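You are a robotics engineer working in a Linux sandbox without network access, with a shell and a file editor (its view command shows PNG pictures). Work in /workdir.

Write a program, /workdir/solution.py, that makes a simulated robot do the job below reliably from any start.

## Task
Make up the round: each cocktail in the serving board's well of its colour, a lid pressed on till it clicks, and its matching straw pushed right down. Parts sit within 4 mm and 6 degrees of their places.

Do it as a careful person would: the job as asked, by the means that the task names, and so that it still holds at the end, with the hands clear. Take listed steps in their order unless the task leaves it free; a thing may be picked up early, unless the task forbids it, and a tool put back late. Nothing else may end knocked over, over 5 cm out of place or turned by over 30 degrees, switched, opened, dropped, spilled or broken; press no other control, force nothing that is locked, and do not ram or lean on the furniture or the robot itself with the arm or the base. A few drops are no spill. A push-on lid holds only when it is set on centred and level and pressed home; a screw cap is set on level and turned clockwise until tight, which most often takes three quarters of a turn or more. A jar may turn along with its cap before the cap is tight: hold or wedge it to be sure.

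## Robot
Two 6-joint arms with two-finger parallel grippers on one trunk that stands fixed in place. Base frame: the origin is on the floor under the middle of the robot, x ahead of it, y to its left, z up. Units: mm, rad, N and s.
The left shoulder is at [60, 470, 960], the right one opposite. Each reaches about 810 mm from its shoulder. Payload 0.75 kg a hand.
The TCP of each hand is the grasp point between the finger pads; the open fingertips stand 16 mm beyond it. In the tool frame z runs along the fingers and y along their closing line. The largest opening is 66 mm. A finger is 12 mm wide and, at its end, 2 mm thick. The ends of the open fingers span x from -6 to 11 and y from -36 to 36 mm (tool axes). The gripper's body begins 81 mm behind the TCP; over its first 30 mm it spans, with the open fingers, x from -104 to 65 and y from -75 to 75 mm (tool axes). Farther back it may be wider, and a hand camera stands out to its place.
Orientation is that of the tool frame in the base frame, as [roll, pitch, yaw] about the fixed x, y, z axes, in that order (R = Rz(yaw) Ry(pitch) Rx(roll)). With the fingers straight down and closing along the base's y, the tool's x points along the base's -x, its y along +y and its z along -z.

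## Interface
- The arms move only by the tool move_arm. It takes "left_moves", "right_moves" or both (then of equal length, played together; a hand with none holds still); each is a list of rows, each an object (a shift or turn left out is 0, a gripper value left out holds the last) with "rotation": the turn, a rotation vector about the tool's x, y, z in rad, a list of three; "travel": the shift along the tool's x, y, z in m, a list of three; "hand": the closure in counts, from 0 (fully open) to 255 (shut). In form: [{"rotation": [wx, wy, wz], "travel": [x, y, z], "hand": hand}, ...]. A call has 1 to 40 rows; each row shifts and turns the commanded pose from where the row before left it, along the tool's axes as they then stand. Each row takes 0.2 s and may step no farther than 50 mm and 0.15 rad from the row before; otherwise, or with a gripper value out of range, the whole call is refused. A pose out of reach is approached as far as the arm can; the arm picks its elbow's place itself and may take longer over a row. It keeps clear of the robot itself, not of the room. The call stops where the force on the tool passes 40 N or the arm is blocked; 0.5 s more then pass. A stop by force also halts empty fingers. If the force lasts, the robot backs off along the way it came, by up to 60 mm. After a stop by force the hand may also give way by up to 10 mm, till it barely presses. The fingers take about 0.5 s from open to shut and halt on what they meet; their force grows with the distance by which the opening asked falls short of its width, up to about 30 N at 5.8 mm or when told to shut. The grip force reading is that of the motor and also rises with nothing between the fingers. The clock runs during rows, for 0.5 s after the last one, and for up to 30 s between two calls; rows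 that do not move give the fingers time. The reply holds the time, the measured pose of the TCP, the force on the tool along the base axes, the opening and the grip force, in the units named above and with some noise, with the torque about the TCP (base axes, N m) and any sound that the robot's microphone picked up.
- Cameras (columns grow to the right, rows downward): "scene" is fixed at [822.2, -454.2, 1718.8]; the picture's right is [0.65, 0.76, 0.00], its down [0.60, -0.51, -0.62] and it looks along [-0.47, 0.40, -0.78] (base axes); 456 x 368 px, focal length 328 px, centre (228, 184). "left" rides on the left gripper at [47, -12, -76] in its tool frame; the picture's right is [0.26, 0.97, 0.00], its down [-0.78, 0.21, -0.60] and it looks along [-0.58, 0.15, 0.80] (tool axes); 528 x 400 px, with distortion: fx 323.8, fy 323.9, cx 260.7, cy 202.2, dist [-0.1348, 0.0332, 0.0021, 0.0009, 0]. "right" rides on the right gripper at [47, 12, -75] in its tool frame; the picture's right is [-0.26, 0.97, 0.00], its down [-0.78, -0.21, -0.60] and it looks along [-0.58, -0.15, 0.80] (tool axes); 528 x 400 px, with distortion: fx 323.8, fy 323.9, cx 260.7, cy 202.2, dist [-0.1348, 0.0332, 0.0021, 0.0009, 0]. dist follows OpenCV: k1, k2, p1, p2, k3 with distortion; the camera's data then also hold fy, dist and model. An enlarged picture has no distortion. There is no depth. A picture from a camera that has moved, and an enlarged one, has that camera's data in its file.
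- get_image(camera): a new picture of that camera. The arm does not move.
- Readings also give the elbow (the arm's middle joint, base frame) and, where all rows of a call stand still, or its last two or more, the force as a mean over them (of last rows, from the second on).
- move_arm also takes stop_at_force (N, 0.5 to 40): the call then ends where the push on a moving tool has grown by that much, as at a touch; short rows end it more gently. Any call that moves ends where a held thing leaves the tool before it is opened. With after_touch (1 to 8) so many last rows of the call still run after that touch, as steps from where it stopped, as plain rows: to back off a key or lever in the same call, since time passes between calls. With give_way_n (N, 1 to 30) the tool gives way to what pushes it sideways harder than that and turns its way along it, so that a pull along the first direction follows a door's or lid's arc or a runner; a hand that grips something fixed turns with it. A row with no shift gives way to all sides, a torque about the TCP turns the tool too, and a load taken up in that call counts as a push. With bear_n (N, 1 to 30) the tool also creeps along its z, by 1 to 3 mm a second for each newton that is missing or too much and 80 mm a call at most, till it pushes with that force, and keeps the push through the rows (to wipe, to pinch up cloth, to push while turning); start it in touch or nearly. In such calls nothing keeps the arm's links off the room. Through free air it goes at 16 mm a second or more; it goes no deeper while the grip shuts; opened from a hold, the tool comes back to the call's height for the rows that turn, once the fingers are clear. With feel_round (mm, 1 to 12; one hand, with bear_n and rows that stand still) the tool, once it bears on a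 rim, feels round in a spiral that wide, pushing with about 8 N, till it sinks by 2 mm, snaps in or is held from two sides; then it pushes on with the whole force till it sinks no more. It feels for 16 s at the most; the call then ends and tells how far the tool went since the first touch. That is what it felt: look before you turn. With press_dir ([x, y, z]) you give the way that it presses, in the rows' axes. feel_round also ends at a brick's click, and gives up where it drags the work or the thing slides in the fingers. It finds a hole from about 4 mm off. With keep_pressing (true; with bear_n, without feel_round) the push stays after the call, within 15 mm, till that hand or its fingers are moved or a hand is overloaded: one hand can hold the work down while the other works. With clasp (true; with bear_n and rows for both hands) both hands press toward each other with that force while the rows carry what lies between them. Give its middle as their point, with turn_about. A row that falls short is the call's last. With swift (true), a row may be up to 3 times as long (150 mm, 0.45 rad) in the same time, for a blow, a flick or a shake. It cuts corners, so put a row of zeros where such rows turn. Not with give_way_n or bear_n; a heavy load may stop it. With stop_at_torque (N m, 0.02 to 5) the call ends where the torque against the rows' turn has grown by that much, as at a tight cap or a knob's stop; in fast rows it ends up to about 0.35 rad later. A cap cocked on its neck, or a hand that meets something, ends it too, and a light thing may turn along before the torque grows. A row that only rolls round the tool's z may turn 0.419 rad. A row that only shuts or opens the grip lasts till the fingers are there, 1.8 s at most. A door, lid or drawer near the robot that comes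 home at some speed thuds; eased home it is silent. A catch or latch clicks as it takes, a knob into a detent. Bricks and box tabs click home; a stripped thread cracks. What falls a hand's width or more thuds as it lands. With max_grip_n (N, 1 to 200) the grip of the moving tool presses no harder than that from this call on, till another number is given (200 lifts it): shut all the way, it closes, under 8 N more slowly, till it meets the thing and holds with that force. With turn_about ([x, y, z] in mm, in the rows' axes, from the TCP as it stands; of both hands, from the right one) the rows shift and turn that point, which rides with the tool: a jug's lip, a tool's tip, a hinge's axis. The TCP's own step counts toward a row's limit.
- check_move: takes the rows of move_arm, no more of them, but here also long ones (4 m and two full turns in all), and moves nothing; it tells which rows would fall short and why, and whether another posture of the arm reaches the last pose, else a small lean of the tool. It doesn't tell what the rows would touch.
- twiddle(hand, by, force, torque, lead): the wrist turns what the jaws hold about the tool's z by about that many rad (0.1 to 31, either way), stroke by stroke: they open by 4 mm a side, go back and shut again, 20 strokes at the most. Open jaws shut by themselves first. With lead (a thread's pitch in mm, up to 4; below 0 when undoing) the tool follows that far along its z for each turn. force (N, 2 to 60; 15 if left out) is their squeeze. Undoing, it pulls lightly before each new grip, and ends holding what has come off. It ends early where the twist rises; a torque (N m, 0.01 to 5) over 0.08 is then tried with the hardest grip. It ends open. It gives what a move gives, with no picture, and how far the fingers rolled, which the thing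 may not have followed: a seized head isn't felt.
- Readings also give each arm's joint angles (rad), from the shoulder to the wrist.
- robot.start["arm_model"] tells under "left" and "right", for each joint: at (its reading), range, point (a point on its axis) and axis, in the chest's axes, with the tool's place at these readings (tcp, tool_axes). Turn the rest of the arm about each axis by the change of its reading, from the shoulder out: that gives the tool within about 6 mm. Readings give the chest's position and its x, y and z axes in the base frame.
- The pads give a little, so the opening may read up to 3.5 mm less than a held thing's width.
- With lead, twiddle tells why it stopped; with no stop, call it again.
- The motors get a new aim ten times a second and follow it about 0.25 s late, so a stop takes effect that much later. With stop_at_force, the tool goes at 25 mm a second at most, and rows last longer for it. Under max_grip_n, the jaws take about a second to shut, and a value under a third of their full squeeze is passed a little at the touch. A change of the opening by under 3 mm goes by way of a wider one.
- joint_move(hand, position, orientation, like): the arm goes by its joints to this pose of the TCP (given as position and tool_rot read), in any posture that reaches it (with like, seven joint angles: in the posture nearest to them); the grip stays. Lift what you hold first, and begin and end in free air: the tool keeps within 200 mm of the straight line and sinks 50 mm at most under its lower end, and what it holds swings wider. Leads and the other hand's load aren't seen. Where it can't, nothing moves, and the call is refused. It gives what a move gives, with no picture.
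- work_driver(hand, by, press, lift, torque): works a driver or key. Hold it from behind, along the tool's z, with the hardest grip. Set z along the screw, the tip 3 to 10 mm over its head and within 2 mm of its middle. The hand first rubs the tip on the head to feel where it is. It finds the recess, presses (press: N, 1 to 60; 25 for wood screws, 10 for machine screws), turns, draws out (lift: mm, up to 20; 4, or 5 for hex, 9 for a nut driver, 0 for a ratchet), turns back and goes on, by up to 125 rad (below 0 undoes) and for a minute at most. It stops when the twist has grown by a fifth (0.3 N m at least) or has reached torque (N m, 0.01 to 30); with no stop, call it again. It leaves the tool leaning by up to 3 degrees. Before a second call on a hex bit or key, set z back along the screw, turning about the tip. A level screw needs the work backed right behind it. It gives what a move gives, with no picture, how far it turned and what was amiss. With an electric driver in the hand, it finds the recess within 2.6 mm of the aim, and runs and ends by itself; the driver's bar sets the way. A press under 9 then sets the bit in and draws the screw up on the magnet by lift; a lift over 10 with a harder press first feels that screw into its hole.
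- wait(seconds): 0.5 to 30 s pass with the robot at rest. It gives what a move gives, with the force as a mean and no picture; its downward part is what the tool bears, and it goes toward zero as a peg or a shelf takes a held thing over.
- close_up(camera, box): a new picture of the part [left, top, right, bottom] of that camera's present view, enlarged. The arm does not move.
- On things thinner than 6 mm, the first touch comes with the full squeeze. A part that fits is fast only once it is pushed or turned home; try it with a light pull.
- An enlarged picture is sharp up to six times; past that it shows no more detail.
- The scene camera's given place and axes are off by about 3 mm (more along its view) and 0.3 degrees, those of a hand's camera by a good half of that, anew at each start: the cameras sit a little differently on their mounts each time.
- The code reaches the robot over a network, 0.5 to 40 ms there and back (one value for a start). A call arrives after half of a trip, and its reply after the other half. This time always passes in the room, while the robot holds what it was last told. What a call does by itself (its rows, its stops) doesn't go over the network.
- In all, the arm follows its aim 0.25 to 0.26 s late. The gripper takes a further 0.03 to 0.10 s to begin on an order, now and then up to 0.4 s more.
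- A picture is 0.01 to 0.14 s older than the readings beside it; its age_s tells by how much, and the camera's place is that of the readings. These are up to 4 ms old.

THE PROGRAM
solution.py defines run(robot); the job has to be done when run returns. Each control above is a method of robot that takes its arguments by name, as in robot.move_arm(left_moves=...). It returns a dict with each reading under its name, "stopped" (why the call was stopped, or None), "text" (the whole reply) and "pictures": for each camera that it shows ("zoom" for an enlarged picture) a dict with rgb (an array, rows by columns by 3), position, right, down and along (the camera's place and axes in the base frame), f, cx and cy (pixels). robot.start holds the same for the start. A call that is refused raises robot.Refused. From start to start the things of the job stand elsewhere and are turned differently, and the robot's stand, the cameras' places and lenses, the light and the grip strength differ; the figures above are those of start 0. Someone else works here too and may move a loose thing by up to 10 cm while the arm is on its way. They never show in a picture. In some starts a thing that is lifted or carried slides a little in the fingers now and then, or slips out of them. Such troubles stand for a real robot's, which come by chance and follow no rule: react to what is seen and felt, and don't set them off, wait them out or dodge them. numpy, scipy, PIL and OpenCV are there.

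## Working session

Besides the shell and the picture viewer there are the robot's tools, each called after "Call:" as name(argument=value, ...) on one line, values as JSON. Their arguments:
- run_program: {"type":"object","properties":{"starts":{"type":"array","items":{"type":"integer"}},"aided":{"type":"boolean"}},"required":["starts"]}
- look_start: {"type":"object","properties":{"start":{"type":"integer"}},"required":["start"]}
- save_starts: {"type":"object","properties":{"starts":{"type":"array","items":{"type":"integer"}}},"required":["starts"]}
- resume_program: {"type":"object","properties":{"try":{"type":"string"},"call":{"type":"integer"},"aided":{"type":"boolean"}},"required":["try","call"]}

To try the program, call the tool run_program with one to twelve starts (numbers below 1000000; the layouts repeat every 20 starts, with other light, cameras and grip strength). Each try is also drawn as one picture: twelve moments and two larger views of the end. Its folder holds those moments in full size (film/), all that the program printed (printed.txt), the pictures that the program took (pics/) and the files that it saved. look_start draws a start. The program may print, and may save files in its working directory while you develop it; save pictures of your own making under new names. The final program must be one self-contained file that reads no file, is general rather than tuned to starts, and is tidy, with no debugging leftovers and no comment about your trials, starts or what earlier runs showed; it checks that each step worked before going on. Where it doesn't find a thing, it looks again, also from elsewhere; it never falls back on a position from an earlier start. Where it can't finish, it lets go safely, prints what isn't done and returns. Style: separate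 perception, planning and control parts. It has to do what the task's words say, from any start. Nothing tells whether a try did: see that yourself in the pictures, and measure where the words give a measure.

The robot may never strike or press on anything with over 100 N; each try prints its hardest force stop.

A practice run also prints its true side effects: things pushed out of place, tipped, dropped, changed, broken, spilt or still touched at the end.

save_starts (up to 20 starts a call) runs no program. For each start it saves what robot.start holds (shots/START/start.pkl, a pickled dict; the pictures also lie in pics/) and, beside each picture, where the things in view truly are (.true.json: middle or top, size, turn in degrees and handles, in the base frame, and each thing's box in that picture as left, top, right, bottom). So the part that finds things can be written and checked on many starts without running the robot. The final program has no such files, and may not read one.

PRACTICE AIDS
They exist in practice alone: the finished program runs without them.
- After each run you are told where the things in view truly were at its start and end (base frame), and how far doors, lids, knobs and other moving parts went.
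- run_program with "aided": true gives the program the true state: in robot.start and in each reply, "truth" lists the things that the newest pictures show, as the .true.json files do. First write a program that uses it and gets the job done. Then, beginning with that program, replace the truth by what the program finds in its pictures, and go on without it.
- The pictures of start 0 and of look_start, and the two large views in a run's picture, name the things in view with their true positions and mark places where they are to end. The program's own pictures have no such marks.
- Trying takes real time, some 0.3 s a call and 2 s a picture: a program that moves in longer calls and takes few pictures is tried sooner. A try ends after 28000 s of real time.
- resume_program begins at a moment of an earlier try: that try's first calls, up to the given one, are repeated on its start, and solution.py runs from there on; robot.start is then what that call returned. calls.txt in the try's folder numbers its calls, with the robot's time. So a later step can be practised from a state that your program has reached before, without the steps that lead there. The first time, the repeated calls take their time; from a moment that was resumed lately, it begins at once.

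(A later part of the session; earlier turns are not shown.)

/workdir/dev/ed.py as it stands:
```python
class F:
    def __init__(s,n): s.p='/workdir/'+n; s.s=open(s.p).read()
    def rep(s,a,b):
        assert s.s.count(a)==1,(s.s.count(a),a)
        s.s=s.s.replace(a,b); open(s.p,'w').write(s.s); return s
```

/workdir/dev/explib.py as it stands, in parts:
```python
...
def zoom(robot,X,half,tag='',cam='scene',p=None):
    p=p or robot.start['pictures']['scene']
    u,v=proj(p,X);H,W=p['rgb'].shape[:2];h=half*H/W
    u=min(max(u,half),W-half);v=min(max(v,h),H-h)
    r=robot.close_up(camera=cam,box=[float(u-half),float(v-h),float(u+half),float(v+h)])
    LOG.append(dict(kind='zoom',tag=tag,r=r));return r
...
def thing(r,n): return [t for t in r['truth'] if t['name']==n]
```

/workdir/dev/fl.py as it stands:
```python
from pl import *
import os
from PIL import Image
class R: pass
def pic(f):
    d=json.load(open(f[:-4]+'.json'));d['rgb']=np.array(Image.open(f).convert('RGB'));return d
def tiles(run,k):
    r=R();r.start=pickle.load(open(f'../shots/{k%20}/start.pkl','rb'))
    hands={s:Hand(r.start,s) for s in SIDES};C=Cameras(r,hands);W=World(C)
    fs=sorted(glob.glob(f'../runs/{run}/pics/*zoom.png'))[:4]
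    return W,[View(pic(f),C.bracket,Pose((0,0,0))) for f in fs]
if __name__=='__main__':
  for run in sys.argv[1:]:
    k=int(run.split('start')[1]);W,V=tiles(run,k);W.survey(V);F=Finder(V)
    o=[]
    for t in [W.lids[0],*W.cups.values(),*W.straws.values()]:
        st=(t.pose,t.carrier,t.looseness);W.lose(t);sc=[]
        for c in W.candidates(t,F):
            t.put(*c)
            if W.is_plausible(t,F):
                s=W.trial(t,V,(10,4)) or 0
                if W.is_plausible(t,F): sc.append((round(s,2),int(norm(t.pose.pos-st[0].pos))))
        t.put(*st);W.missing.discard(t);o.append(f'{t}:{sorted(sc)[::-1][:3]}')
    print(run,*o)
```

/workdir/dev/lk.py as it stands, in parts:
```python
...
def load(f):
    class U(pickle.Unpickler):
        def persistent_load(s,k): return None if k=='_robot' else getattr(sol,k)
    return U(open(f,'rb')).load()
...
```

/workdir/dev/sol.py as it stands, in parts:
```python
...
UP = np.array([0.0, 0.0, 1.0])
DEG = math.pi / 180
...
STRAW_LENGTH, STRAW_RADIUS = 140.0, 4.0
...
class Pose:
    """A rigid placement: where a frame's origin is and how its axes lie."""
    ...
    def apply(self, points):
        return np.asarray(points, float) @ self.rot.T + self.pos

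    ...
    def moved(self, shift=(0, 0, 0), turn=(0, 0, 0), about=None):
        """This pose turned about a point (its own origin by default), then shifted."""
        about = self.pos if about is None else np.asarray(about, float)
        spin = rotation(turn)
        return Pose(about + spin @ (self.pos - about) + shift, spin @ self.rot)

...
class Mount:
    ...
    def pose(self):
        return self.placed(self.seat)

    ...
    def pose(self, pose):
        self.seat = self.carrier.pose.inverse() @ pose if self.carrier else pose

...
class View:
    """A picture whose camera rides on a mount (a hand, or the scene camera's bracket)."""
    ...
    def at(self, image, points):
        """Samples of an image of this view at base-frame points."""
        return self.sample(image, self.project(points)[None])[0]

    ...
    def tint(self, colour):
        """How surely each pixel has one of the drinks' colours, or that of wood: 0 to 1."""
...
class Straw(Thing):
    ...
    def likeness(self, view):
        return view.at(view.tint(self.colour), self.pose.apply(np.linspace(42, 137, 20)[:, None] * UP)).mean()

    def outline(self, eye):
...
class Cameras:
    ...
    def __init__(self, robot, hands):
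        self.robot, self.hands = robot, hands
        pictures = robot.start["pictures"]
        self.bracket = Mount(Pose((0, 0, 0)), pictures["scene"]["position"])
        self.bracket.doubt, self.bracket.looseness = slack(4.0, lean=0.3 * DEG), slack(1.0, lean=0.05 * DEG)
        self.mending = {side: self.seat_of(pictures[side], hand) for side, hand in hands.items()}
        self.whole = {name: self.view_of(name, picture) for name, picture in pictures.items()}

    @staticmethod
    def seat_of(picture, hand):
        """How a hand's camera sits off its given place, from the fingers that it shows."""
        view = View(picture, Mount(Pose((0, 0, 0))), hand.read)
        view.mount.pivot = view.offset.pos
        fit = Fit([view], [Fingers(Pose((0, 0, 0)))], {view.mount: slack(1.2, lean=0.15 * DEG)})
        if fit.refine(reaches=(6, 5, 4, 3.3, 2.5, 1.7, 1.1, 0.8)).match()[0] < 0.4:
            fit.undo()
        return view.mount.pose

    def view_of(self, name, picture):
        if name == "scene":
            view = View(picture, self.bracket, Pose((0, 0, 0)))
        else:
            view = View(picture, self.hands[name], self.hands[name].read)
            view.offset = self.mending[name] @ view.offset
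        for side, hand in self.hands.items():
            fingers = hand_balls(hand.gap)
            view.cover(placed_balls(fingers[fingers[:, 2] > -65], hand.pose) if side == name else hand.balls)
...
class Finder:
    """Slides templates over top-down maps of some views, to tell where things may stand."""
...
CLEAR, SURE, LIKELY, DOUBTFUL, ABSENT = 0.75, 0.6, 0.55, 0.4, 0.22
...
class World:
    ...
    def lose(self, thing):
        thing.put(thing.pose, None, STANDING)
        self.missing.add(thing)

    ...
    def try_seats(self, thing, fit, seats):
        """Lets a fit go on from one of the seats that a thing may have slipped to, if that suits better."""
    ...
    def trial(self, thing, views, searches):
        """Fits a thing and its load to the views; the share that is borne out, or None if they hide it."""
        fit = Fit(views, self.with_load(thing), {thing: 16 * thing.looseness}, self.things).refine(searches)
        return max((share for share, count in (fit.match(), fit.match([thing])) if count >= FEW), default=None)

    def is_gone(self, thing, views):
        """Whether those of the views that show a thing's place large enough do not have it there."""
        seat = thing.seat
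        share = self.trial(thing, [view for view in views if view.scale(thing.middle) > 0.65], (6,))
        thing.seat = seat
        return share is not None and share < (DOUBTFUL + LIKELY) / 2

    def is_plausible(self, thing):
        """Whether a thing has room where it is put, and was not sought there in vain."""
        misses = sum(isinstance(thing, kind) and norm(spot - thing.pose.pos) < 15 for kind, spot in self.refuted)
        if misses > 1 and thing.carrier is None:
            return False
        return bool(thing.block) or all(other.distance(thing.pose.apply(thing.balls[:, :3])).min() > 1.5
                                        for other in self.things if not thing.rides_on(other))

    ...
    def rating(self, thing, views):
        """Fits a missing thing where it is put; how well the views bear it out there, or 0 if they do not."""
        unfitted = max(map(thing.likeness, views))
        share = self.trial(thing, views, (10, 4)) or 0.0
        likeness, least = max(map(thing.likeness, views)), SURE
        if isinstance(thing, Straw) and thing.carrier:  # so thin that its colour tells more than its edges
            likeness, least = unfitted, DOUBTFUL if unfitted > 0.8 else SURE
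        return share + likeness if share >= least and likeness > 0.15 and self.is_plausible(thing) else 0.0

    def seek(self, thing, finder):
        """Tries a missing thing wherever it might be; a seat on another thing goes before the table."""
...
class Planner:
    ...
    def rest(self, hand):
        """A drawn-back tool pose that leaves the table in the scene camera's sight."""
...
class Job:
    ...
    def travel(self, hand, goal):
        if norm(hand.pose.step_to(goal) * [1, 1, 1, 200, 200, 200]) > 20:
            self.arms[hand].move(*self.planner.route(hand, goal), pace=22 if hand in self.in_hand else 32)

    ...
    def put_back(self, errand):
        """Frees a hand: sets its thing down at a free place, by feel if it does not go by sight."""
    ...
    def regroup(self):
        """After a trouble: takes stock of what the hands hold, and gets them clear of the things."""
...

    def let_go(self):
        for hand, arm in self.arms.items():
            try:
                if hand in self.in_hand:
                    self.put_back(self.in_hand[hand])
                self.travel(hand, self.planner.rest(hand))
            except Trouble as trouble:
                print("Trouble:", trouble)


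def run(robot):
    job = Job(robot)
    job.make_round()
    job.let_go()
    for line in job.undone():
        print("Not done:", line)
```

Call:
run_program(starts=[20,21,22,23,25,26], aided=true)

```text
start 20: the program ran to its end; ended at 401 s after 247 calls; force stops 0; side effects: none; picture: runs/025_start20/film.png
truly, at the start (base frame, mm): serving board middle [468.0, 7.0, 864.0], turned -87.0 degrees; teal cocktail middle [503.0, -254.0, 889.0], turned 7.0 degrees; teal straw middle [468.0, 488.0, 926.0], turned -53.0 degrees; yellow cocktail middle [379.0, -346.0, 889.0], turned -48.0 degrees; yellow straw middle [413.0, 447.0, 926.0], turned -53.0 degrees; red cocktail middle [514.0, -364.0, 889.0], turned -159.0 degrees; red straw middle [495.0, 508.0, 926.0], turned -53.0 degrees; purple cocktail middle [396.0, -241.0, 889.0], turned 33.0 degrees; purple straw middle [440.0, 467.0, 926.0], turned -53.0 degrees; cup lid middle [372.0, 238.0, 862.0], turned -78.0 degrees; cup lid middle [388.0, 361.0, 862.0], turned -96.0 degrees; cup lid middle [525.0, 235.0, 862.0], turned 84.0 degrees; cup lid middle [529.0, 330.0, 862.0], turned 104.0 degrees; plastic cup middle [615.0, -10.0, 887.0], turned 30.0 degrees; straw stand middle [454.0, 478.0, 870.0], turned 37.0 degrees; plastic cup middle [670.0, 70.0, 887.0], turned -10.0 degrees
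truly, at the end (base frame, mm): serving board middle [523.0, -34.0, 864.0], turned -88.0 degrees; teal cocktail middle [503.0, -254.0, 889.0], turned 7.0 degrees; teal straw middle [468.0, 488.0, 926.0], turned -54.0 degrees; yellow cocktail middle [533.0, 10.0, 895.0], turned 20.0 degrees; yellow straw middle [533.0, 11.0, 930.0], turned -133.0 degrees; red cocktail middle [514.0, -364.0, 889.0], turned -159.0 degrees; red straw middle [495.0, 509.0, 926.0], turned -54.0 degrees; purple cocktail middle [396.0, -241.0, 889.0], turned 33.0 degrees; purple straw middle [440.0, 468.0, 926.0], turned -54.0 degrees; cup lid middle [372.0, 238.0, 862.0], turned -78.0 degrees; cup lid middle [388.0, 361.0, 862.0], turned -96.0 degrees; cup lid middle [533.0, 10.0, 940.0], turned 47.0 degrees; cup lid middle [529.0, 330.0, 862.0], turned 104.0 degrees; straw stand middle [454.0, 478.0, 870.0], turned 36.0 degrees; tall glass middle [480.0, 670.0, 925.0], turned -90.0 degrees; shaker lid middle [680.0, 550.0, 1004.0], turned -90.0 degrees
Trouble: FAULT forced
Trouble: FAULT forced
Trouble: FAULT forced

start 21: the program ran to its end; ended at 453 s after 295 calls; force stops 0; side effects: none; picture: runs/025_start21/film.png
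truly, at the start (base frame, mm): serving board middle [479.0, -105.0, 864.0], turned -91.0 degrees; teal cocktail middle [495.0, -325.0, 889.0], turned -92.0 degrees; teal straw middle [430.0, 373.0, 926.0], turned -76.0 degrees; yellow cocktail middle [422.0, -457.0, 889.0], turned -69.0 degrees; yellow straw middle [364.0, 357.0, 926.0], turned -76.0 degrees; red cocktail middle [521.0, -448.0, 889.0], turned 75.0 degrees; red straw middle [463.0, 381.0, 926.0], turned -76.0 degrees; purple cocktail middle [393.0, -340.0, 889.0], turned 122.0 degrees; purple straw middle [397.0, 365.0, 926.0], turned -76.0 degrees; cup lid middle [429.0, 128.0, 862.0], turned -87.0 degrees; cup lid middle [366.0, 275.0, 862.0], turned -88.0 degrees; cup lid middle [538.0, 141.0, 862.0], turned -161.0 degrees; cup lid middle [513.0, 262.0, 862.0], turned -62.0 degrees; straw stand middle [414.0, 369.0, 870.0], turned 14.0 degrees; jigger middle [640.0, 120.0, 894.0], turned -90.0 degrees; plastic cup middle [615.0, -110.0, 887.0], turned 30.0 degrees
truly, at the end (base frame, mm): serving board middle [479.0, -105.0, 864.0], turned -91.0 degrees; teal cocktail middle [495.0, -325.0, 889.0], turned -92.0 degrees; teal straw middle [430.0, 373.0, 926.0], turned -76.0 degrees; yellow cocktail middle [422.0, -457.0, 889.0], turned -69.0 degrees; yellow straw middle [364.0, 357.0, 926.0], turned -76.0 degrees; red cocktail middle [489.0, -149.0, 895.0], turned 100.0 degrees; red straw middle [490.0, -148.0, 930.0], turned 67.0 degrees; purple cocktail middle [393.0, -340.0, 889.0], turned 122.0 degrees; purple straw middle [397.0, 365.0, 926.0], turned -76.0 degrees; cup lid middle [489.0, -149.0, 940.0], turned -150.0 degrees; cup lid middle [366.0, 275.0, 862.0], turned -88.0 degrees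; cup lid middle [538.0, 141.0, 862.0], turned -161.0 degrees; cup lid middle [513.0, 262.0, 862.0], turned -62.0 degrees; straw stand middle [414.0, 369.0, 870.0], turned 14.0 degrees; tall glass middle [480.0, 570.0, 925.0], turned -90.0 degrees; tumbler middle [420.0, 710.0, 896.0], turned -90.0 degrees
Trouble: FAULT forced
Trouble: FAULT forced
Trouble: FAULT forced

start 22: the program ran to its end; ended at 424 s after 255 calls; force stops 0; side effects: none; picture: runs/025_start22/film.png
truly, at the start (base frame, mm): serving board middle [382.0, 56.0, 864.0], turned -89.0 degrees; teal cocktail middle [409.0, -196.0, 889.0], turned -120.0 degrees; teal straw middle [354.0, 523.0, 926.0], turned -74.0 degrees; yellow cocktail middle [317.0, -272.0, 889.0], turned 101.0 degrees; yellow straw middle [289.0, 504.0, 926.0], turned -74.0 degrees; red cocktail middle [385.0, -413.0, 889.0], turned 114.0 degrees; red straw middle [387.0, 532.0, 926.0], turned -74.0 degrees; purple cocktail middle [277.0, -173.0, 889.0], turned 33.0 degrees; purple straw middle [322.0, 514.0, 926.0], turned -74.0 degrees; cup lid middle [284.0, 291.0, 862.0], turned 66.0 degrees; cup lid middle [277.0, 414.0, 862.0], turned -94.0 degrees; cup lid middle [419.0, 281.0, 862.0], turned -90.0 degrees; cup lid middle [422.0, 420.0, 862.0], turned 98.0 degrees; plastic cup middle [515.0, 40.0, 887.0], turned 30.0 degrees; straw stand middle [338.0, 518.0, 870.0], turned 16.0 degrees; jigger middle [540.0, 270.0, 894.0], turned -90.0 degrees
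truly, at the end (base frame, mm): serving board middle [382.0, 56.0, 864.0], turned -89.0 degrees; teal cocktail middle [409.0, -196.0, 889.0], turned -120.0 degrees; teal straw middle [354.0, 523.0, 926.0], turned -74.0 degrees; yellow cocktail middle [317.0, -272.0, 889.0], turned 101.0 degrees; yellow straw middle [289.0, 505.0, 926.0], turned -74.0 degrees; red cocktail middle [394.0, 13.0, 895.0], turned -174.0 degrees; red straw middle [393.0, 14.0, 930.0], turned -130.0 degrees; purple cocktail middle [277.0, -173.0, 889.0], turned 33.0 degrees; purple straw middle [322.0, 514.0, 926.0], turned -74.0 degrees; cup lid middle [287.0, 25.0, 862.0], turned 41.0 degrees; cup lid middle [277.0, 414.0, 862.0], turned -94.0 degrees; cup lid middle [419.0, 281.0, 862.0], turned -90.0 degrees; cup lid middle [394.0, 13.0, 940.0], turned 52.0 degrees; straw stand middle [338.0, 519.0, 870.0], turned 16.0 degrees; tall glass middle [380.0, 720.0, 925.0], turned -90.0 degrees; sponge middle [540.0, 430.0, 866.0]
Trouble: FAULT forced
Trouble: FAULT forced
Trouble: FAULT forced

start 23: the program ran to its end; ended at 399 s after 248 calls; force stops 0; side effects: none; picture: runs/025_start23/film.png
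truly, at the start (base frame, mm): serving board middle [440.0, 14.0, 864.0], turned -90.0 degrees; teal cocktail middle [453.0, -219.0, 889.0], turned 39.0 degrees; teal straw middle [429.0, 475.0, 926.0], turned -94.0 degrees; yellow cocktail middle [363.0, -324.0, 889.0], turned -12.0 degrees; yellow straw middle [361.0, 480.0, 926.0], turned -94.0 degrees; red cocktail middle [451.0, -427.0, 889.0], turned -106.0 degrees; red straw middle [463.0, 472.0, 926.0], turned -94.0 degrees; purple cocktail middle [332.0, -219.0, 889.0], turned 127.0 degrees; purple straw middle [395.0, 477.0, 926.0], turned -94.0 degrees; cup lid middle [316.0, 216.0, 862.0], turned -1.0 degrees; cup lid middle [346.0, 360.0, 862.0], turned 170.0 degrees; cup lid middle [471.0, 253.0, 862.0], turned 103.0 degrees; cup lid middle [465.0, 362.0, 862.0], turned -98.0 degrees; straw stand middle [412.0, 476.0, 870.0], turned -4.0 degrees; jigger middle [590.0, 220.0, 894.0], turned -90.0 degrees; sponge middle [590.0, 380.0, 866.0]
truly, at the end (base frame, mm): serving board middle [440.0, 14.0, 864.0], turned -90.0 degrees; teal cocktail middle [453.0, -219.0, 889.0], turned 39.0 degrees; teal straw middle [429.0, 475.0, 926.0], turned -94.0 degrees; yellow cocktail middle [363.0, -324.0, 889.0], turned -12.0 degrees; yellow straw middle [361.0, 480.0, 926.0], turned -94.0 degrees; red cocktail middle [450.0, -30.0, 895.0], turned -45.0 degrees; red straw middle [450.0, -30.0, 930.0], turned 74.0 degrees; purple cocktail middle [332.0, -219.0, 889.0], turned 127.0 degrees; purple straw middle [395.0, 478.0, 926.0], turned -94.0 degrees; cup lid middle [316.0, 216.0, 862.0], turned -1.0 degrees; cup lid middle [346.0, 360.0, 862.0], turned 170.0 degrees; cup lid middle [450.0, -30.0, 940.0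], turned 83.0 degrees; cup lid middle [465.0, 362.0, 862.0], turned -98.0 degrees; straw stand middle [412.0, 476.0, 870.0], turned -4.0 degrees; tall glass middle [430.0, 670.0, 925.0], turned -90.0 degrees; shaker lid middle [630.0, 550.0, 1004.0], turned -90.0 degrees
Trouble: FAULT forced
Trouble: FAULT forced
Trouble: FAULT forced

start 25: the program ran to its end; ended at 384 s after 272 calls; force stops 0; side effects: none; picture: runs/025_start25/film.png
truly, at the start (base frame, mm): serving board middle [477.0, -46.0, 864.0], turned -90.0 degrees; teal cocktail middle [524.0, -276.0, 889.0], turned -93.0 degrees; teal straw middle [473.0, 435.0, 926.0], turned -86.0 degrees; yellow cocktail middle [430.0, -497.0, 889.0], turned 59.0 degrees; yellow straw middle [405.0, 431.0, 926.0], turned -86.0 degrees; red cocktail middle [519.0, -372.0, 889.0], turned -14.0 degrees; red straw middle [507.0, 438.0, 926.0], turned -86.0 degrees; purple cocktail middle [380.0, -305.0, 889.0], turned 33.0 degrees; purple straw middle [439.0, 433.0, 926.0], turned -86.0 degrees; cup lid middle [395.0, 200.0, 862.0], turned -106.0 degrees; cup lid middle [395.0, 339.0, 862.0], turned -73.0 degrees; cup lid middle [520.0, 183.0, 862.0], turned -74.0 degrees; cup lid middle [510.0, 311.0, 862.0], turned -27.0 degrees; plastic cup middle [615.0, -60.0, 887.0], turned 30.0 degrees; straw stand middle [456.0, 434.0, 870.0], turned 4.0 degrees; jigger middle [640.0, 170.0, 894.0], turned -90.0 degrees
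truly, at the end (base frame, mm): serving board middle [477.0, -46.0, 864.0], turned -90.0 degrees; teal cocktail middle [486.0, 83.0, 895.0], turned -12.0 degrees; teal straw middle [485.0, 82.0, 930.0], turned -131.0 degrees; yellow cocktail middle [430.0, -497.0, 889.0], turned 59.0 degrees; yellow straw middle [405.0, 431.0, 926.0], turned -86.0 degrees; red cocktail middle [519.0, -372.0, 889.0], turned -14.0 degrees; red straw middle [507.0, 438.0, 926.0], turned -86.0 degrees; purple cocktail middle [380.0, -305.0, 889.0], turned 33.0 degrees; purple straw middle [439.0, 434.0, 926.0], turned -86.0 degrees; cup lid middle [395.0, 200.0, 862.0], turned -106.0 degrees; cup lid middle [395.0, 339.0, 862.0], turned -73.0 degrees; cup lid middle [486.0, 83.0, 940.0], turned -87.0 degrees; cup lid middle [380.0, 104.0, 862.0], turned -59.0 degrees; straw stand middle [456.0, 435.0, 870.0], turned 4.0 degrees; tall glass middle [480.0, 620.0, 925.0], turned -90.0 degrees; tumbler middle [420.0, 760.0, 896.0], turned -90.0 degrees
Trouble: FAULT forced
Trouble: FAULT forced
Trouble: FAULT forced

start 26: the program ran to its end; ended at 428 s after 281 calls; force stops 0; side effects: none; picture: runs/025_start26/film.png
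truly, at the start (base frame, mm): serving board middle [379.0, -36.0, 864.0], turned -91.0 degrees; teal cocktail middle [372.0, -264.0, 889.0], turned -15.0 degrees; teal straw middle [343.0, 426.0, 926.0], turned -104.0 degrees; yellow cocktail middle [269.0, -324.0, 889.0], turned -106.0 degrees; yellow straw middle [277.0, 442.0, 926.0], turned -104.0 degrees; red cocktail middle [356.0, -424.0, 889.0], turned -47.0 degrees; red straw middle [376.0, 418.0, 926.0], turned -104.0 degrees; purple cocktail middle [267.0, -231.0, 889.0], turned -6.0 degrees; purple straw middle [310.0, 434.0, 926.0], turned -104.0 degrees; cup lid middle [296.0, 203.0, 862.0], turned -82.0 degrees; cup lid middle [296.0, 330.0, 862.0], turned 25.0 degrees; cup lid middle [435.0, 204.0, 862.0], turned 13.0 degrees; cup lid middle [400.0, 301.0, 862.0], turned -96.0 degrees; plastic cup middle [515.0, -60.0, 887.0], turned 30.0 degrees; jigger middle [540.0, 170.0, 894.0], turned -90.0 degrees; straw stand middle [327.0, 430.0, 870.0], turned -14.0 degrees
truly, at the end (base frame, mm): serving board middle [379.0, -36.0, 864.0], turned -91.0 degrees; teal cocktail middle [372.0, -264.0, 889.0], turned -15.0 degrees; teal straw middle [343.0, 425.0, 926.0], turned -104.0 degrees; yellow cocktail middle [269.0, -324.0, 889.0], turned -106.0 degrees; yellow straw middle [276.0, 442.0, 926.0], turned -104.0 degrees; red cocktail middle [391.0, -78.0, 895.0], turned 14.0 degrees; red straw middle [391.0, -79.0, 930.0], turned 46.0 degrees; purple cocktail middle [267.0, -231.0, 889.0], turned -6.0 degrees; purple straw middle [310.0, 434.0, 926.0], turned -104.0 degrees; cup lid middle [296.0, 203.0, 862.0], turned -82.0 degrees; cup lid middle [296.0, 330.0, 862.0], turned 25.0 degrees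; cup lid middle [391.0, -78.0, 940.0], turned -9.0 degrees; cup lid middle [400.0, 301.0, 862.0], turned -96.0 degrees; straw stand middle [326.0, 430.0, 870.0], turned -14.0 degrees; tall glass middle [380.0, 620.0, 925.0], turned -90.0 degrees; shaker lid middle [580.0, 500.0, 1004.0], turned -90.0 degrees
Trouble: FAULT forced
Trouble: FAULT forced
Trouble: FAULT forced
```

```bash
cd /workdir; for d in runs/025_start*; do echo "== $d"; grep -E "TROUBLE|FAULT mode|FAILED|sunk False|entered False|PUT BACK|placed|MISSING" $d/log.txt | cut -c1-75 | tr -s ' ' | tr '\n' ';' ; echo; done; sed -n 1092p dev/sol.py
```

```text
== runs/025_start20
 13.5 FAULT mode {'colours': ['yellow'], 'done': set(), 'blind': True}; 65.5 TROUBLE FAULT forced; 72.0 PUT BACK yellow cup; 78.7 TROUBLE FAULT forced; 156.9 placed [ 0.3 0.4 -0.2] holds True; 178.9 TROUBLE FAULT forced; 186.0 PUT BACK lid; 191.9 TROUBLE FAULT forced; 261.1 placed [ 0.1 -0.3 0.8] holds True; 286.4 TROUBLE FAULT forced; 293.5 PUT BACK yellow straw; 304.3 TROUBLE FAULT forced; 385.0 placed [-0.4 0.7 0. ] holds True;
== runs/025_start21
 12.8 FAULT mode {'colours': ['red'], 'done': set(), 'blind': False}; 69.1 TROUBLE FAULT forced; 77.0 PUT BACK red cup; 97.5 placed [0.1 0.1 0. ] holds False; 149.8 placed [-0.6 -1.3 -0.2] holds True; 184.1 TROUBLE FAULT forced; 190.3 PUT BACK lid; 208.6 placed [-1.1 0.5 0. ] holds False; 271.8 placed [ 0.1 -0.3 0.2] holds True; 332.6 TROUBLE FAULT forced; 340.8 PUT BACK red straw; 367.7 look f42 FAILED red straw [ 376.8 -131. 920. ] ln0.0 T[-21.8 -52.; 367.7 TROUBLE the red straw or its place is not where it should be; 433.2 placed [ 0.9 -0.5 -0.3] holds True;
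== runs/025_start22
 13.1 FAULT mode {'colours': ['red'], 'done': set(), 'blind': True}; 62.5 TROUBLE FAULT forced; 68.9 PUT BACK red cup; 74.7 TROUBLE FAULT forced; 148.6 placed [-0.8 0.4 -0.2] holds True; 170.8 TROUBLE FAULT forced; 177.4 PUT BACK lid; 183.8 TROUBLE FAULT forced; 257.7 placed [0.2 0.1 0.3] holds True; 282.4 TROUBLE FAULT forced; 289.4 PUT BACK red straw; 301.1 TROUBLE FAULT forced; 382.3 placed [-0.7 0.8 -0.5] holds True; 397.6 seek red straw [390.7 10.3 929.4] ln0.4 T[2.3 3.7 0.6]/1 on None ; 406.9 seek red straw [390.7 10.3 929.4] ln0.4 T[2.3 3.7 0.6]/1 on None ; 412.2 seek red straw [390.7 10.3 929.4] ln0.4 T[2.3 3.7 0.6]/1 on None ;
== runs/025_start23
 39.1 FAULT mode {'colours': ['red'], 'done': set(), 'blind': True}; 63.5 TROUBLE FAULT forced; 70.5 PUT BACK red cup; 76.3 TROUBLE FAULT forced; 140.6 placed [-0.1 -0.2 -0.1] holds True; 162.3 TROUBLE FAULT forced; 168.6 PUT BACK lid; 173.7 TROUBLE FAULT forced; 236.7 placed [-0.8 -0.8 0.6] holds True; 291.8 TROUBLE FAULT forced; 298.6 PUT BACK red straw; 305.2 TROUBLE FAULT forced; 382.0 placed [-0.1 -1. -0.6] holds True;
== runs/025_start25
 42.3 FAULT mode {'colours': ['teal'], 'done': set(), 'blind': False}; 67.0 TROUBLE FAULT forced; 73.4 PUT BACK teal cup; 92.9 placed [ 1.8 -2.3 -0.1] holds False; 148.8 placed [-1.5 -0.3 -0. ] holds True; 171.3 TROUBLE FAULT forced; 178.6 PUT BACK lid; 198.9 placed [-0.2 1.6 -0. ] holds False; 248.2 placed [-0.1 0.4 0.4] holds True; 272.2 TROUBLE FAULT forced; 280.1 PUT BACK teal straw; 308.5 placed [ 0.1 -0.3 -0.4] holds True; 368.0 placed [-1.3 0.3 -0.3] holds True;
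== runs/025_start26
 50.0 FAULT mode {'colours': ['red'], 'done': set(), 'blind': False}; 72.9 TROUBLE FAULT forced; 80.0 PUT BACK red cup; 99.0 placed [-0. -2. -0.] holds False; 152.0 placed [ 1. 0.2 -0.2] holds True; 175.3 TROUBLE FAULT forced; 180.9 PUT BACK lid; 200.9 placed [-1.3 1.5 -0. ] holds False; 252.9 placed [-0. -0.1 0.5] holds True; 307.3 TROUBLE FAULT forced; 314.4 PUT BACK red straw; 341.5 look f44 FAILED red straw [290.5 -63.9 920. ] ln0.0 T[-54.5 -32.1 -; 341.5 TROUBLE the red straw or its place is not where it should be; 408.9 placed [ 0.1 -0.8 0.2] holds True;
                self.try_seats(thing, fit, [thing.seat.moved(turn=[0, turn * DEG, 0], about=(0, 0, 0)) @ Pose(-UP * drop)
```

```bash
cd /workdir; tail -22 runs/025_start22/log.txt | cut -c1-220
```

```text
 372.9    moved [-0.4 -0.1 66.8] [  7.7 -11.2   3.2]
 375.7    moved [-1.2  1.6  2.7] [ 0.1 -0.4  2.5]
 376.9    press 2.0 [-2.5  2.9 -1.1] [-0.1 -0.2  1.9]
 378.0    press 4.0 [-3.7  4.8 -5.5] [-1.   1.4  1.1]
 379.4    press 0.0 [-3.4  4.3 -5.3] [-2.9  4.5 -2.1]
 379.4   sunk True [-3.4  4.3 -5.3] 
 382.3  look f38 ok red straw [390.7  10.3 929.4] ln0.4 T[2.3 3.7 0.6]/1 m0.77/31,1.00/31,0.81/31
 382.3   placed [-0.7  0.8 -0.5] holds True
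 385.7 REGROUP []
 397.6   seek red straw [390.7  10.3 929.4] ln0.4 T[2.3 3.7 0.6]/1 on None MISSING
 397.6  survey f39 missing ['red straw'] 0.97 0.94 0.88 0.05 0.90 0.84 0.88 0.82 0.88 0.90 0.87 0.78 0.90
 397.6  look f40 ok
 406.9  look f41 ok
 406.9   seek red straw [390.7  10.3 929.4] ln0.4 T[2.3 3.7 0.6]/1 on None MISSING
 406.9  survey f42 missing ['red straw'] 1.00 0.98 0.00 0.00 0.00 0.00 0.00 0.00 0.91 0.94 1.00 0.87 1.00
 412.2  look f43 ok
 412.2   seek red straw [390.7  10.3 929.4] ln0.4 T[2.3 3.7 0.6]/1 on None MISSING
 412.2  survey f44 missing ['red straw'] 0.96 0.93 0.00 0.00 0.00 0.00 0.81 0.00 0.87 0.90 0.60 0.60 1.00
 417.5  look f45 ok
 417.5   seek red straw [391.3  10.4 928.8] ln0.5 T[1.7 3.6 1.2]/1 on lid 
 417.5  survey f46 missing [] 1.00 0.00 1.00 0.00 0.00 0.00 0.89 0.90 0.85 0.00 0.00 0.94 0.00 0.00
 424.4 END real 429 cpu 85 pics 82
```

View /workdir/runs/025_start22/f039.jpg

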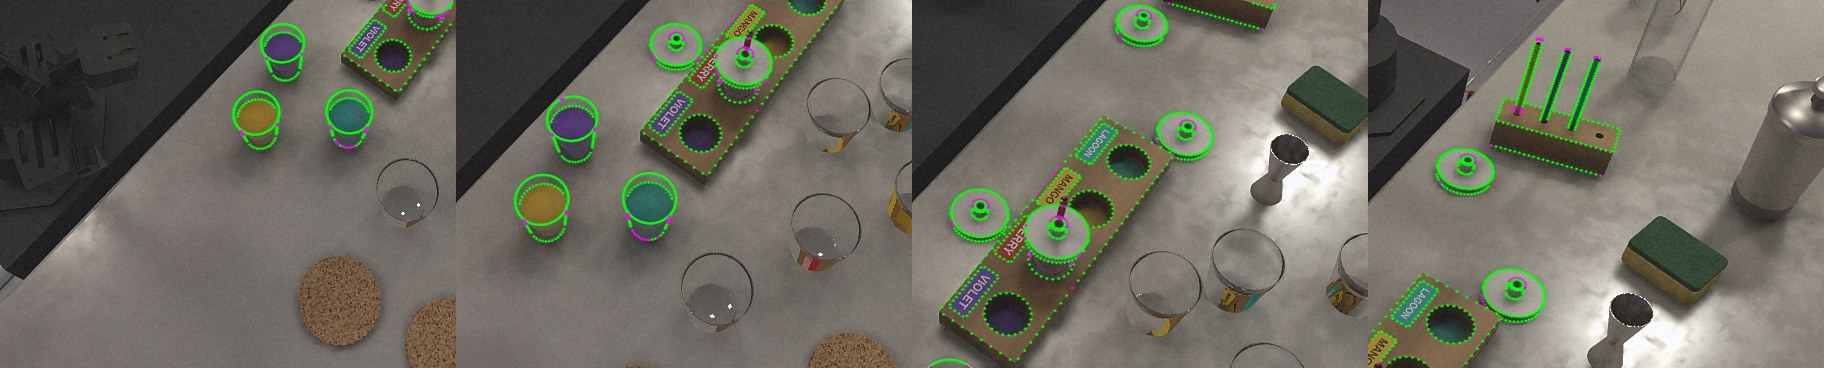

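```bash
cd /workdir/dev; python - <<'EOF'
from ed import F
f=F('src/b_vision.py')
f.rep('''        return view.at(view.tint(self.colour), self.pose.apply(np.linspace(42, 137, 20)[:, None] * UP)).mean()
''','''        bare = np.linspace(97 if isinstance(self.carrier, Lid) else 42, STRAW_LENGTH - 3, 20)
        return view.at(view.tint(self.colour), self.pose.apply(bare[:, None] * UP)).mean()
''')
f=F('src/d_find.py')
f.rep('''                self.try_seats(thing, fit, [thing.seat.moved(turn=[0, turn * DEG, 0], about=(0, 0, 0)) @ Pose(-UP * drop)
                                            for turn in range(-36, 37, 6) for drop in (0, 8)])
''','''                pivoted = [thing.seat.moved(turn=[0, turn * DEG, 0], about=(0, 0, 0)) for turn in range(-36, 37, 6)]
                self.try_seats(thing, fit, [seat @ Pose(-UP * drop) for seat in pivoted for drop in (0, 8)])
''')
f.rep('''    def is_gone(self, thing, views):
        """Whether those of the views that show a thing's place large enough do not have it there."""
        seat = thing.seat
''','''    @staticmethod
    def stands_out(thing, views):
        """Whether it is a seated straw, too thin for sure edges, whose colour is plainly there."""
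        return isinstance(thing, Straw) and thing.carrier is not None and max(map(thing.likeness, views)) > 0.8

    def is_gone(self, thing, views):
        """Whether those of the views that show a thing's place large enough do not have it there."""
        if self.stands_out(thing, views):
            return False
        seat = thing.seat
''')
i=f.s.index('        unfitted = max(map(thing.likeness, views))'); j=f.s.index('        return share + likeness if')
f.rep(f.s[i:j],'''        plain = self.stands_out(thing, views)
        share = self.trial(thing, views, (10, 4)) or 0.0
        likeness = max(map(thing.likeness, views))
''')
f.rep('''        return share + likeness if share >= least and likeness > 0.15 and self.is_plausible(thing) else 0.0
''','''        if share >= (DOUBTFUL if plain else SURE) and likeness > 0.15 and self.is_plausible(thing):
            return share + likeness + plain
        return 0.0
''')
EOF
cd /workdir; dev/mk.sh; awk 'length>120 {print NR": "length}' dev/sol.py; cat dev/lk.py | head -30; ls runs/025_start22/ck* | tail -2; ls runs/025_start22/pics | tail -12
```

```text
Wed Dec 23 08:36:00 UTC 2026
from fl import *
import sol
def load(f):
    class U(pickle.Unpickler):
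        def persistent_load(s,k): return None if k=='_robot' else getattr(sol,k)
    return U(open(f,'rb')).load()
def handview(W,f):
    C=W.cameras;p=pic(f);side='left' if 'left' in f else 'right';h=C.hands[side]
    cam=Pose(p['position'],Rotation.from_matrix(np.column_stack([p[k] for k in('right','down','along')])).as_matrix())
    h.read=cam@(C.mending[side].inverse()@C.whole[side].offset).inverse();h.gap=66.;h.update();h.doubt=h.doubt+slack(3,lean=.01)
    return C.view_of(side,p)
if __name__=='__main__':
    run=sys.argv[1];J=load(sorted(glob.glob(f'../runs/{run}/ck*.pkl'))[0]);W=J.world
    _,V=tiles(run,int(run.split('start')[1]))
    for v in V:v.mount=W.cameras.bracket
    W.survey(V);print(W.missing)
    fs=[f for f in sorted(glob.glob(f'../runs/{run}/pics/*.png'))[3:] if 'zoom' not in f][:10]
    for f in fs:
        v=handview(W,f);ok=W.look([v]);F=Finder([v]);o=[]
        for t in W.all:
            n=W.fit([v]).match([t])[1]
            if n<20: continue
            st=(t.pose,t.carrier,t.looseness);W.lose(t);W.seek(t,F)
            r='NO' if t in W.missing else f'{norm(t.pose.pos-st[0].pos):.0f}'
            t.put(*st);W.missing.discard(t);o.append(f'{(t.colour or "")[:1]}{type(t).__name__[:3]}/{n}:{r}')
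        print(f[-13:],ok,*o)
runs/025_start22/ck201.pkl
runs/025_start22/ck239.pkl
281_zoom.json
281_zoom.png
282_zoom.json
282_zoom.png
283_zoom.json
283_zoom.png
285_left.json
285_left.png
287_left.json
287_left.png
289_left.json
289_left.png
```

```bash
cd /workdir/dev; cat > fin.py <<'EOF'
from lk import *
for run in sys.argv[1:]:
    J=load(sorted(glob.glob(f'../runs/{run}/ck*.pkl'))[-1]);W=J.world
    if not hasattr(W,'handled'):W.handled=set(W.straws.values())
    fs=sorted(glob.glob(f'../runs/{run}/pics/*zoom.png'))[-4:]
    V=[View(pic(f),W.cameras.bracket,Pose((0,0,0))) for f in fs]
    o=[]
    for s in W.straws.values():
        if isinstance(s.carrier,Lid):
            l=max(map(s.likeness,V));g=W.is_gone(s,V);c=s.carrier;W.lose(s);W.seek(s,Finder(V));o.append(f'{l:.2f}{"G"*g}{"" if s.carrier is c else "!"}')
    print(run[-2:],*o,end=' | ',flush=True)
EOF
timeout 570 python fin.py $(ls ../runs | grep -E '^02[45]_start')
```

```text
36 1.00 1.00 1.00 1.00 | 37 1.00 1.00 1.00 1.00 | 41 1.00 1.00 1.00 1.00 | 45 1.00 1.00 1.00 1.00 | 46 1.00 1.00 1.00 1.00 | 47 1.00 1.00 1.00 1.00 | 48 1.00 1.00 1.00 1.00 | 49 1.00 1.00 1.00 1.00 | 50 1.00 1.00 1.00 1.00 | 51 1.00 1.00 1.00 1.00 | 52 1.00 1.00 1.00 1.00 | 53 1.00 1.00 1.00 1.00 | 20 1.00 | 21 1.00 | 22 1.00 | 23 1.00 | 25 1.00 | 26 1.00 | 
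```

```bash
cd /workdir; python - <<'EOF'
import ast,re,collections
s=open('dev/sol.py').read();t=ast.parse(s)
used=collections.Counter()
for n in ast.walk(t):
    if isinstance(n,ast.Name) and isinstance(n.ctx,ast.Load):used[n.id]+=1
    if isinstance(n,ast.Attribute) and isinstance(n.ctx,ast.Load):used[n.attr]+=1
d=set()
for n in ast.walk(t):
    if isinstance(n,(ast.FunctionDef,ast.ClassDef)):d.add(n.name)
    if isinstance(n,ast.Name) and isinstance(n.ctx,ast.Store):d.add(n.id)
    if isinstance(n,ast.Attribute) and isinstance(n.ctx,ast.Store):d.add(n.attr)
    if isinstance(n,ast.alias):d.add(n.asname or n.name)
print('unused',sorted(x for x in d if not used[x] and not x.startswith('__')))
for f in ast.walk(t):
    if isinstance(f,ast.FunctionDef):
        names={n.id for n in ast.walk(f) if isinstance(n,ast.Name) and isinstance(n.ctx,ast.Load)}
        u=[a.arg for a in f.args.args if a.arg not in names and a.arg!='self']
        u+=[n.id for n in ast.walk(f) if isinstance(n,ast.Name) and isinstance(n.ctx,ast.Store) and n.id not in names and n.id!='_']
        if u:print(f.name,u)
print([l for l in s.split('\n') if re.search(r'open\(|truth|pickle|debug|TODO|print\(',l)])
EOF
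grep -n "#" dev/sol.py | grep -v "=====\|-----" | cut -c1-150
```

```text
unused ['_', 'run']
outline ['eye']
likeness ['view']
outline ['eye']
let_go ['arm']
['                print("Trouble:", trouble)', '                print("Trouble:", trouble)', '        print("Not done:", line)']
19:# Geometry
34:LID_HOME, STRAW_HOME = 72.3, 4.0  # heights of their feet above the cup's foot
38:# Corners of the open finger on the tool's +y side, from its back over the tip to its front.
40:# Cuts across a finger: z, the least and the greatest x, and its thickness.
191:# Perception: pictures, shapes and the fitting of one to the other
194:# Lab chroma (a, b) of the four drinks, their labels and straws, and of the wood.
1034:# Shares of a thing's edge samples that pictures bear out, and a number of samples that tells little.
1052:        self.refuted = []  # the kinds and places of things that a close look did not find
1053:        self.first_seen = {}  # where each thing stood when it was first found
1054:        self.low, self.high = np.full(3, np.inf), np.full(3, -np.inf)  # corners of the area where things stood
1253:# Planning: grips, ways and places to watch from
1258:CUP_SLIP = 15.0  # how far a carried cup may slide down between the fingers
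1260:# Other things may reach this high among those of the job, and higher from some way outside their area.
1270:    height: float   # of the pinch, above the thing's foot
1271:    depth: float    # of the pinch, along the fingers from the TCP
1272:    opening: float  # of the fingers before and after the pinch
1273:    width: float    # of the thing at the pinch
1274:    tilts: range    # of the hand, in degrees
1313:    depth: float = 0.0        # how far the thing sinks in on its way there
1314:    least_pinch: float = 0.0  # the lowest grip on the thing that leaves room for the fingers there
1375:    take: Pose = None   # the tool's pose at the pick
1376:    leave: Pose = None  # and at the place
1634:# Control: moving soft arms exactly
1645:    # For each joint: how far it hangs behind its aim, how far the aim must lead before it
1646:    # moves (the shoulder's at full stretch), and how far it gives for each N mm.
1745:# The job
1750:    PATIENCE = 16  # fresh looks at the table
1751:    TRIES = 6      # setbacks with one thing; at every third it is put back
1760:        self.clicked = set()  # the cups on which a lid has clicked home
```

```bash
cd /workdir/dev; python - <<'EOF'
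from ed import F
f=F('src/h_job.py')
i=f.s.index('    def let_go(self):'); j=f.s.index('def run(robot):')
f.rep(f.s[i:j],'''    def let_go(self):
        """Sets down what the hands still hold, and draws them back."""
        for _ in range(3):
            try:
                self.regroup()
                for errand in list(self.in_hand.values()):
                    self.put_back(errand)
                for hand in self.hands.values():
                    self.travel(hand, self.planner.rest(hand))
                return
            except Trouble as trouble:
                print("Trouble:", trouble)


''')
EOF
cd /workdir; dev/build.sh; cp dev/sol.py solution.py; cp -r src src_v5; cd /tmp; python -c "import sys;sys.path.insert(0,'/workdir');import solution"; tail -42 /workdir/solution.py; md5sum /workdir/solution.py
```

```text
            if self.setbacks[errand.thing] % 3 == 0 or self.planner.delivery(errand)[0] == math.inf:
                self.put_back(errand)
                return True
            self.carry_out(errand)
        while errand := self.next_errand():
            self.carry_out(errand)
            busy = True
        return busy

    def make_round(self):
        """Works until a fresh look finds the round made up, or two in a row find nothing that can be done."""
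        idle = 0
        for _ in range(self.PATIENCE):
            try:
                self.regroup()
                self.survey(thorough=idle > 0)
                idle = 0 if self.work() else idle + 1
                if idle > bool(self.undone()):
                    return
            except Trouble as trouble:
                print("Trouble:", trouble)

    def let_go(self):
        """Sets down what the hands still hold, and draws them back."""
        for _ in range(3):
            try:
                self.regroup()
                for errand in list(self.in_hand.values()):
                    self.put_back(errand)
                for hand in self.hands.values():
                    self.travel(hand, self.planner.rest(hand))
                return
            except Trouble as trouble:
                print("Trouble:", trouble)


def run(robot):
    job = Job(robot)
    job.make_round()
    job.let_go()
    for line in job.undone():
        print("Not done:", line)
d7ed5184b650cb6b4d05e1931e6fd978  /workdir/solution.py
```

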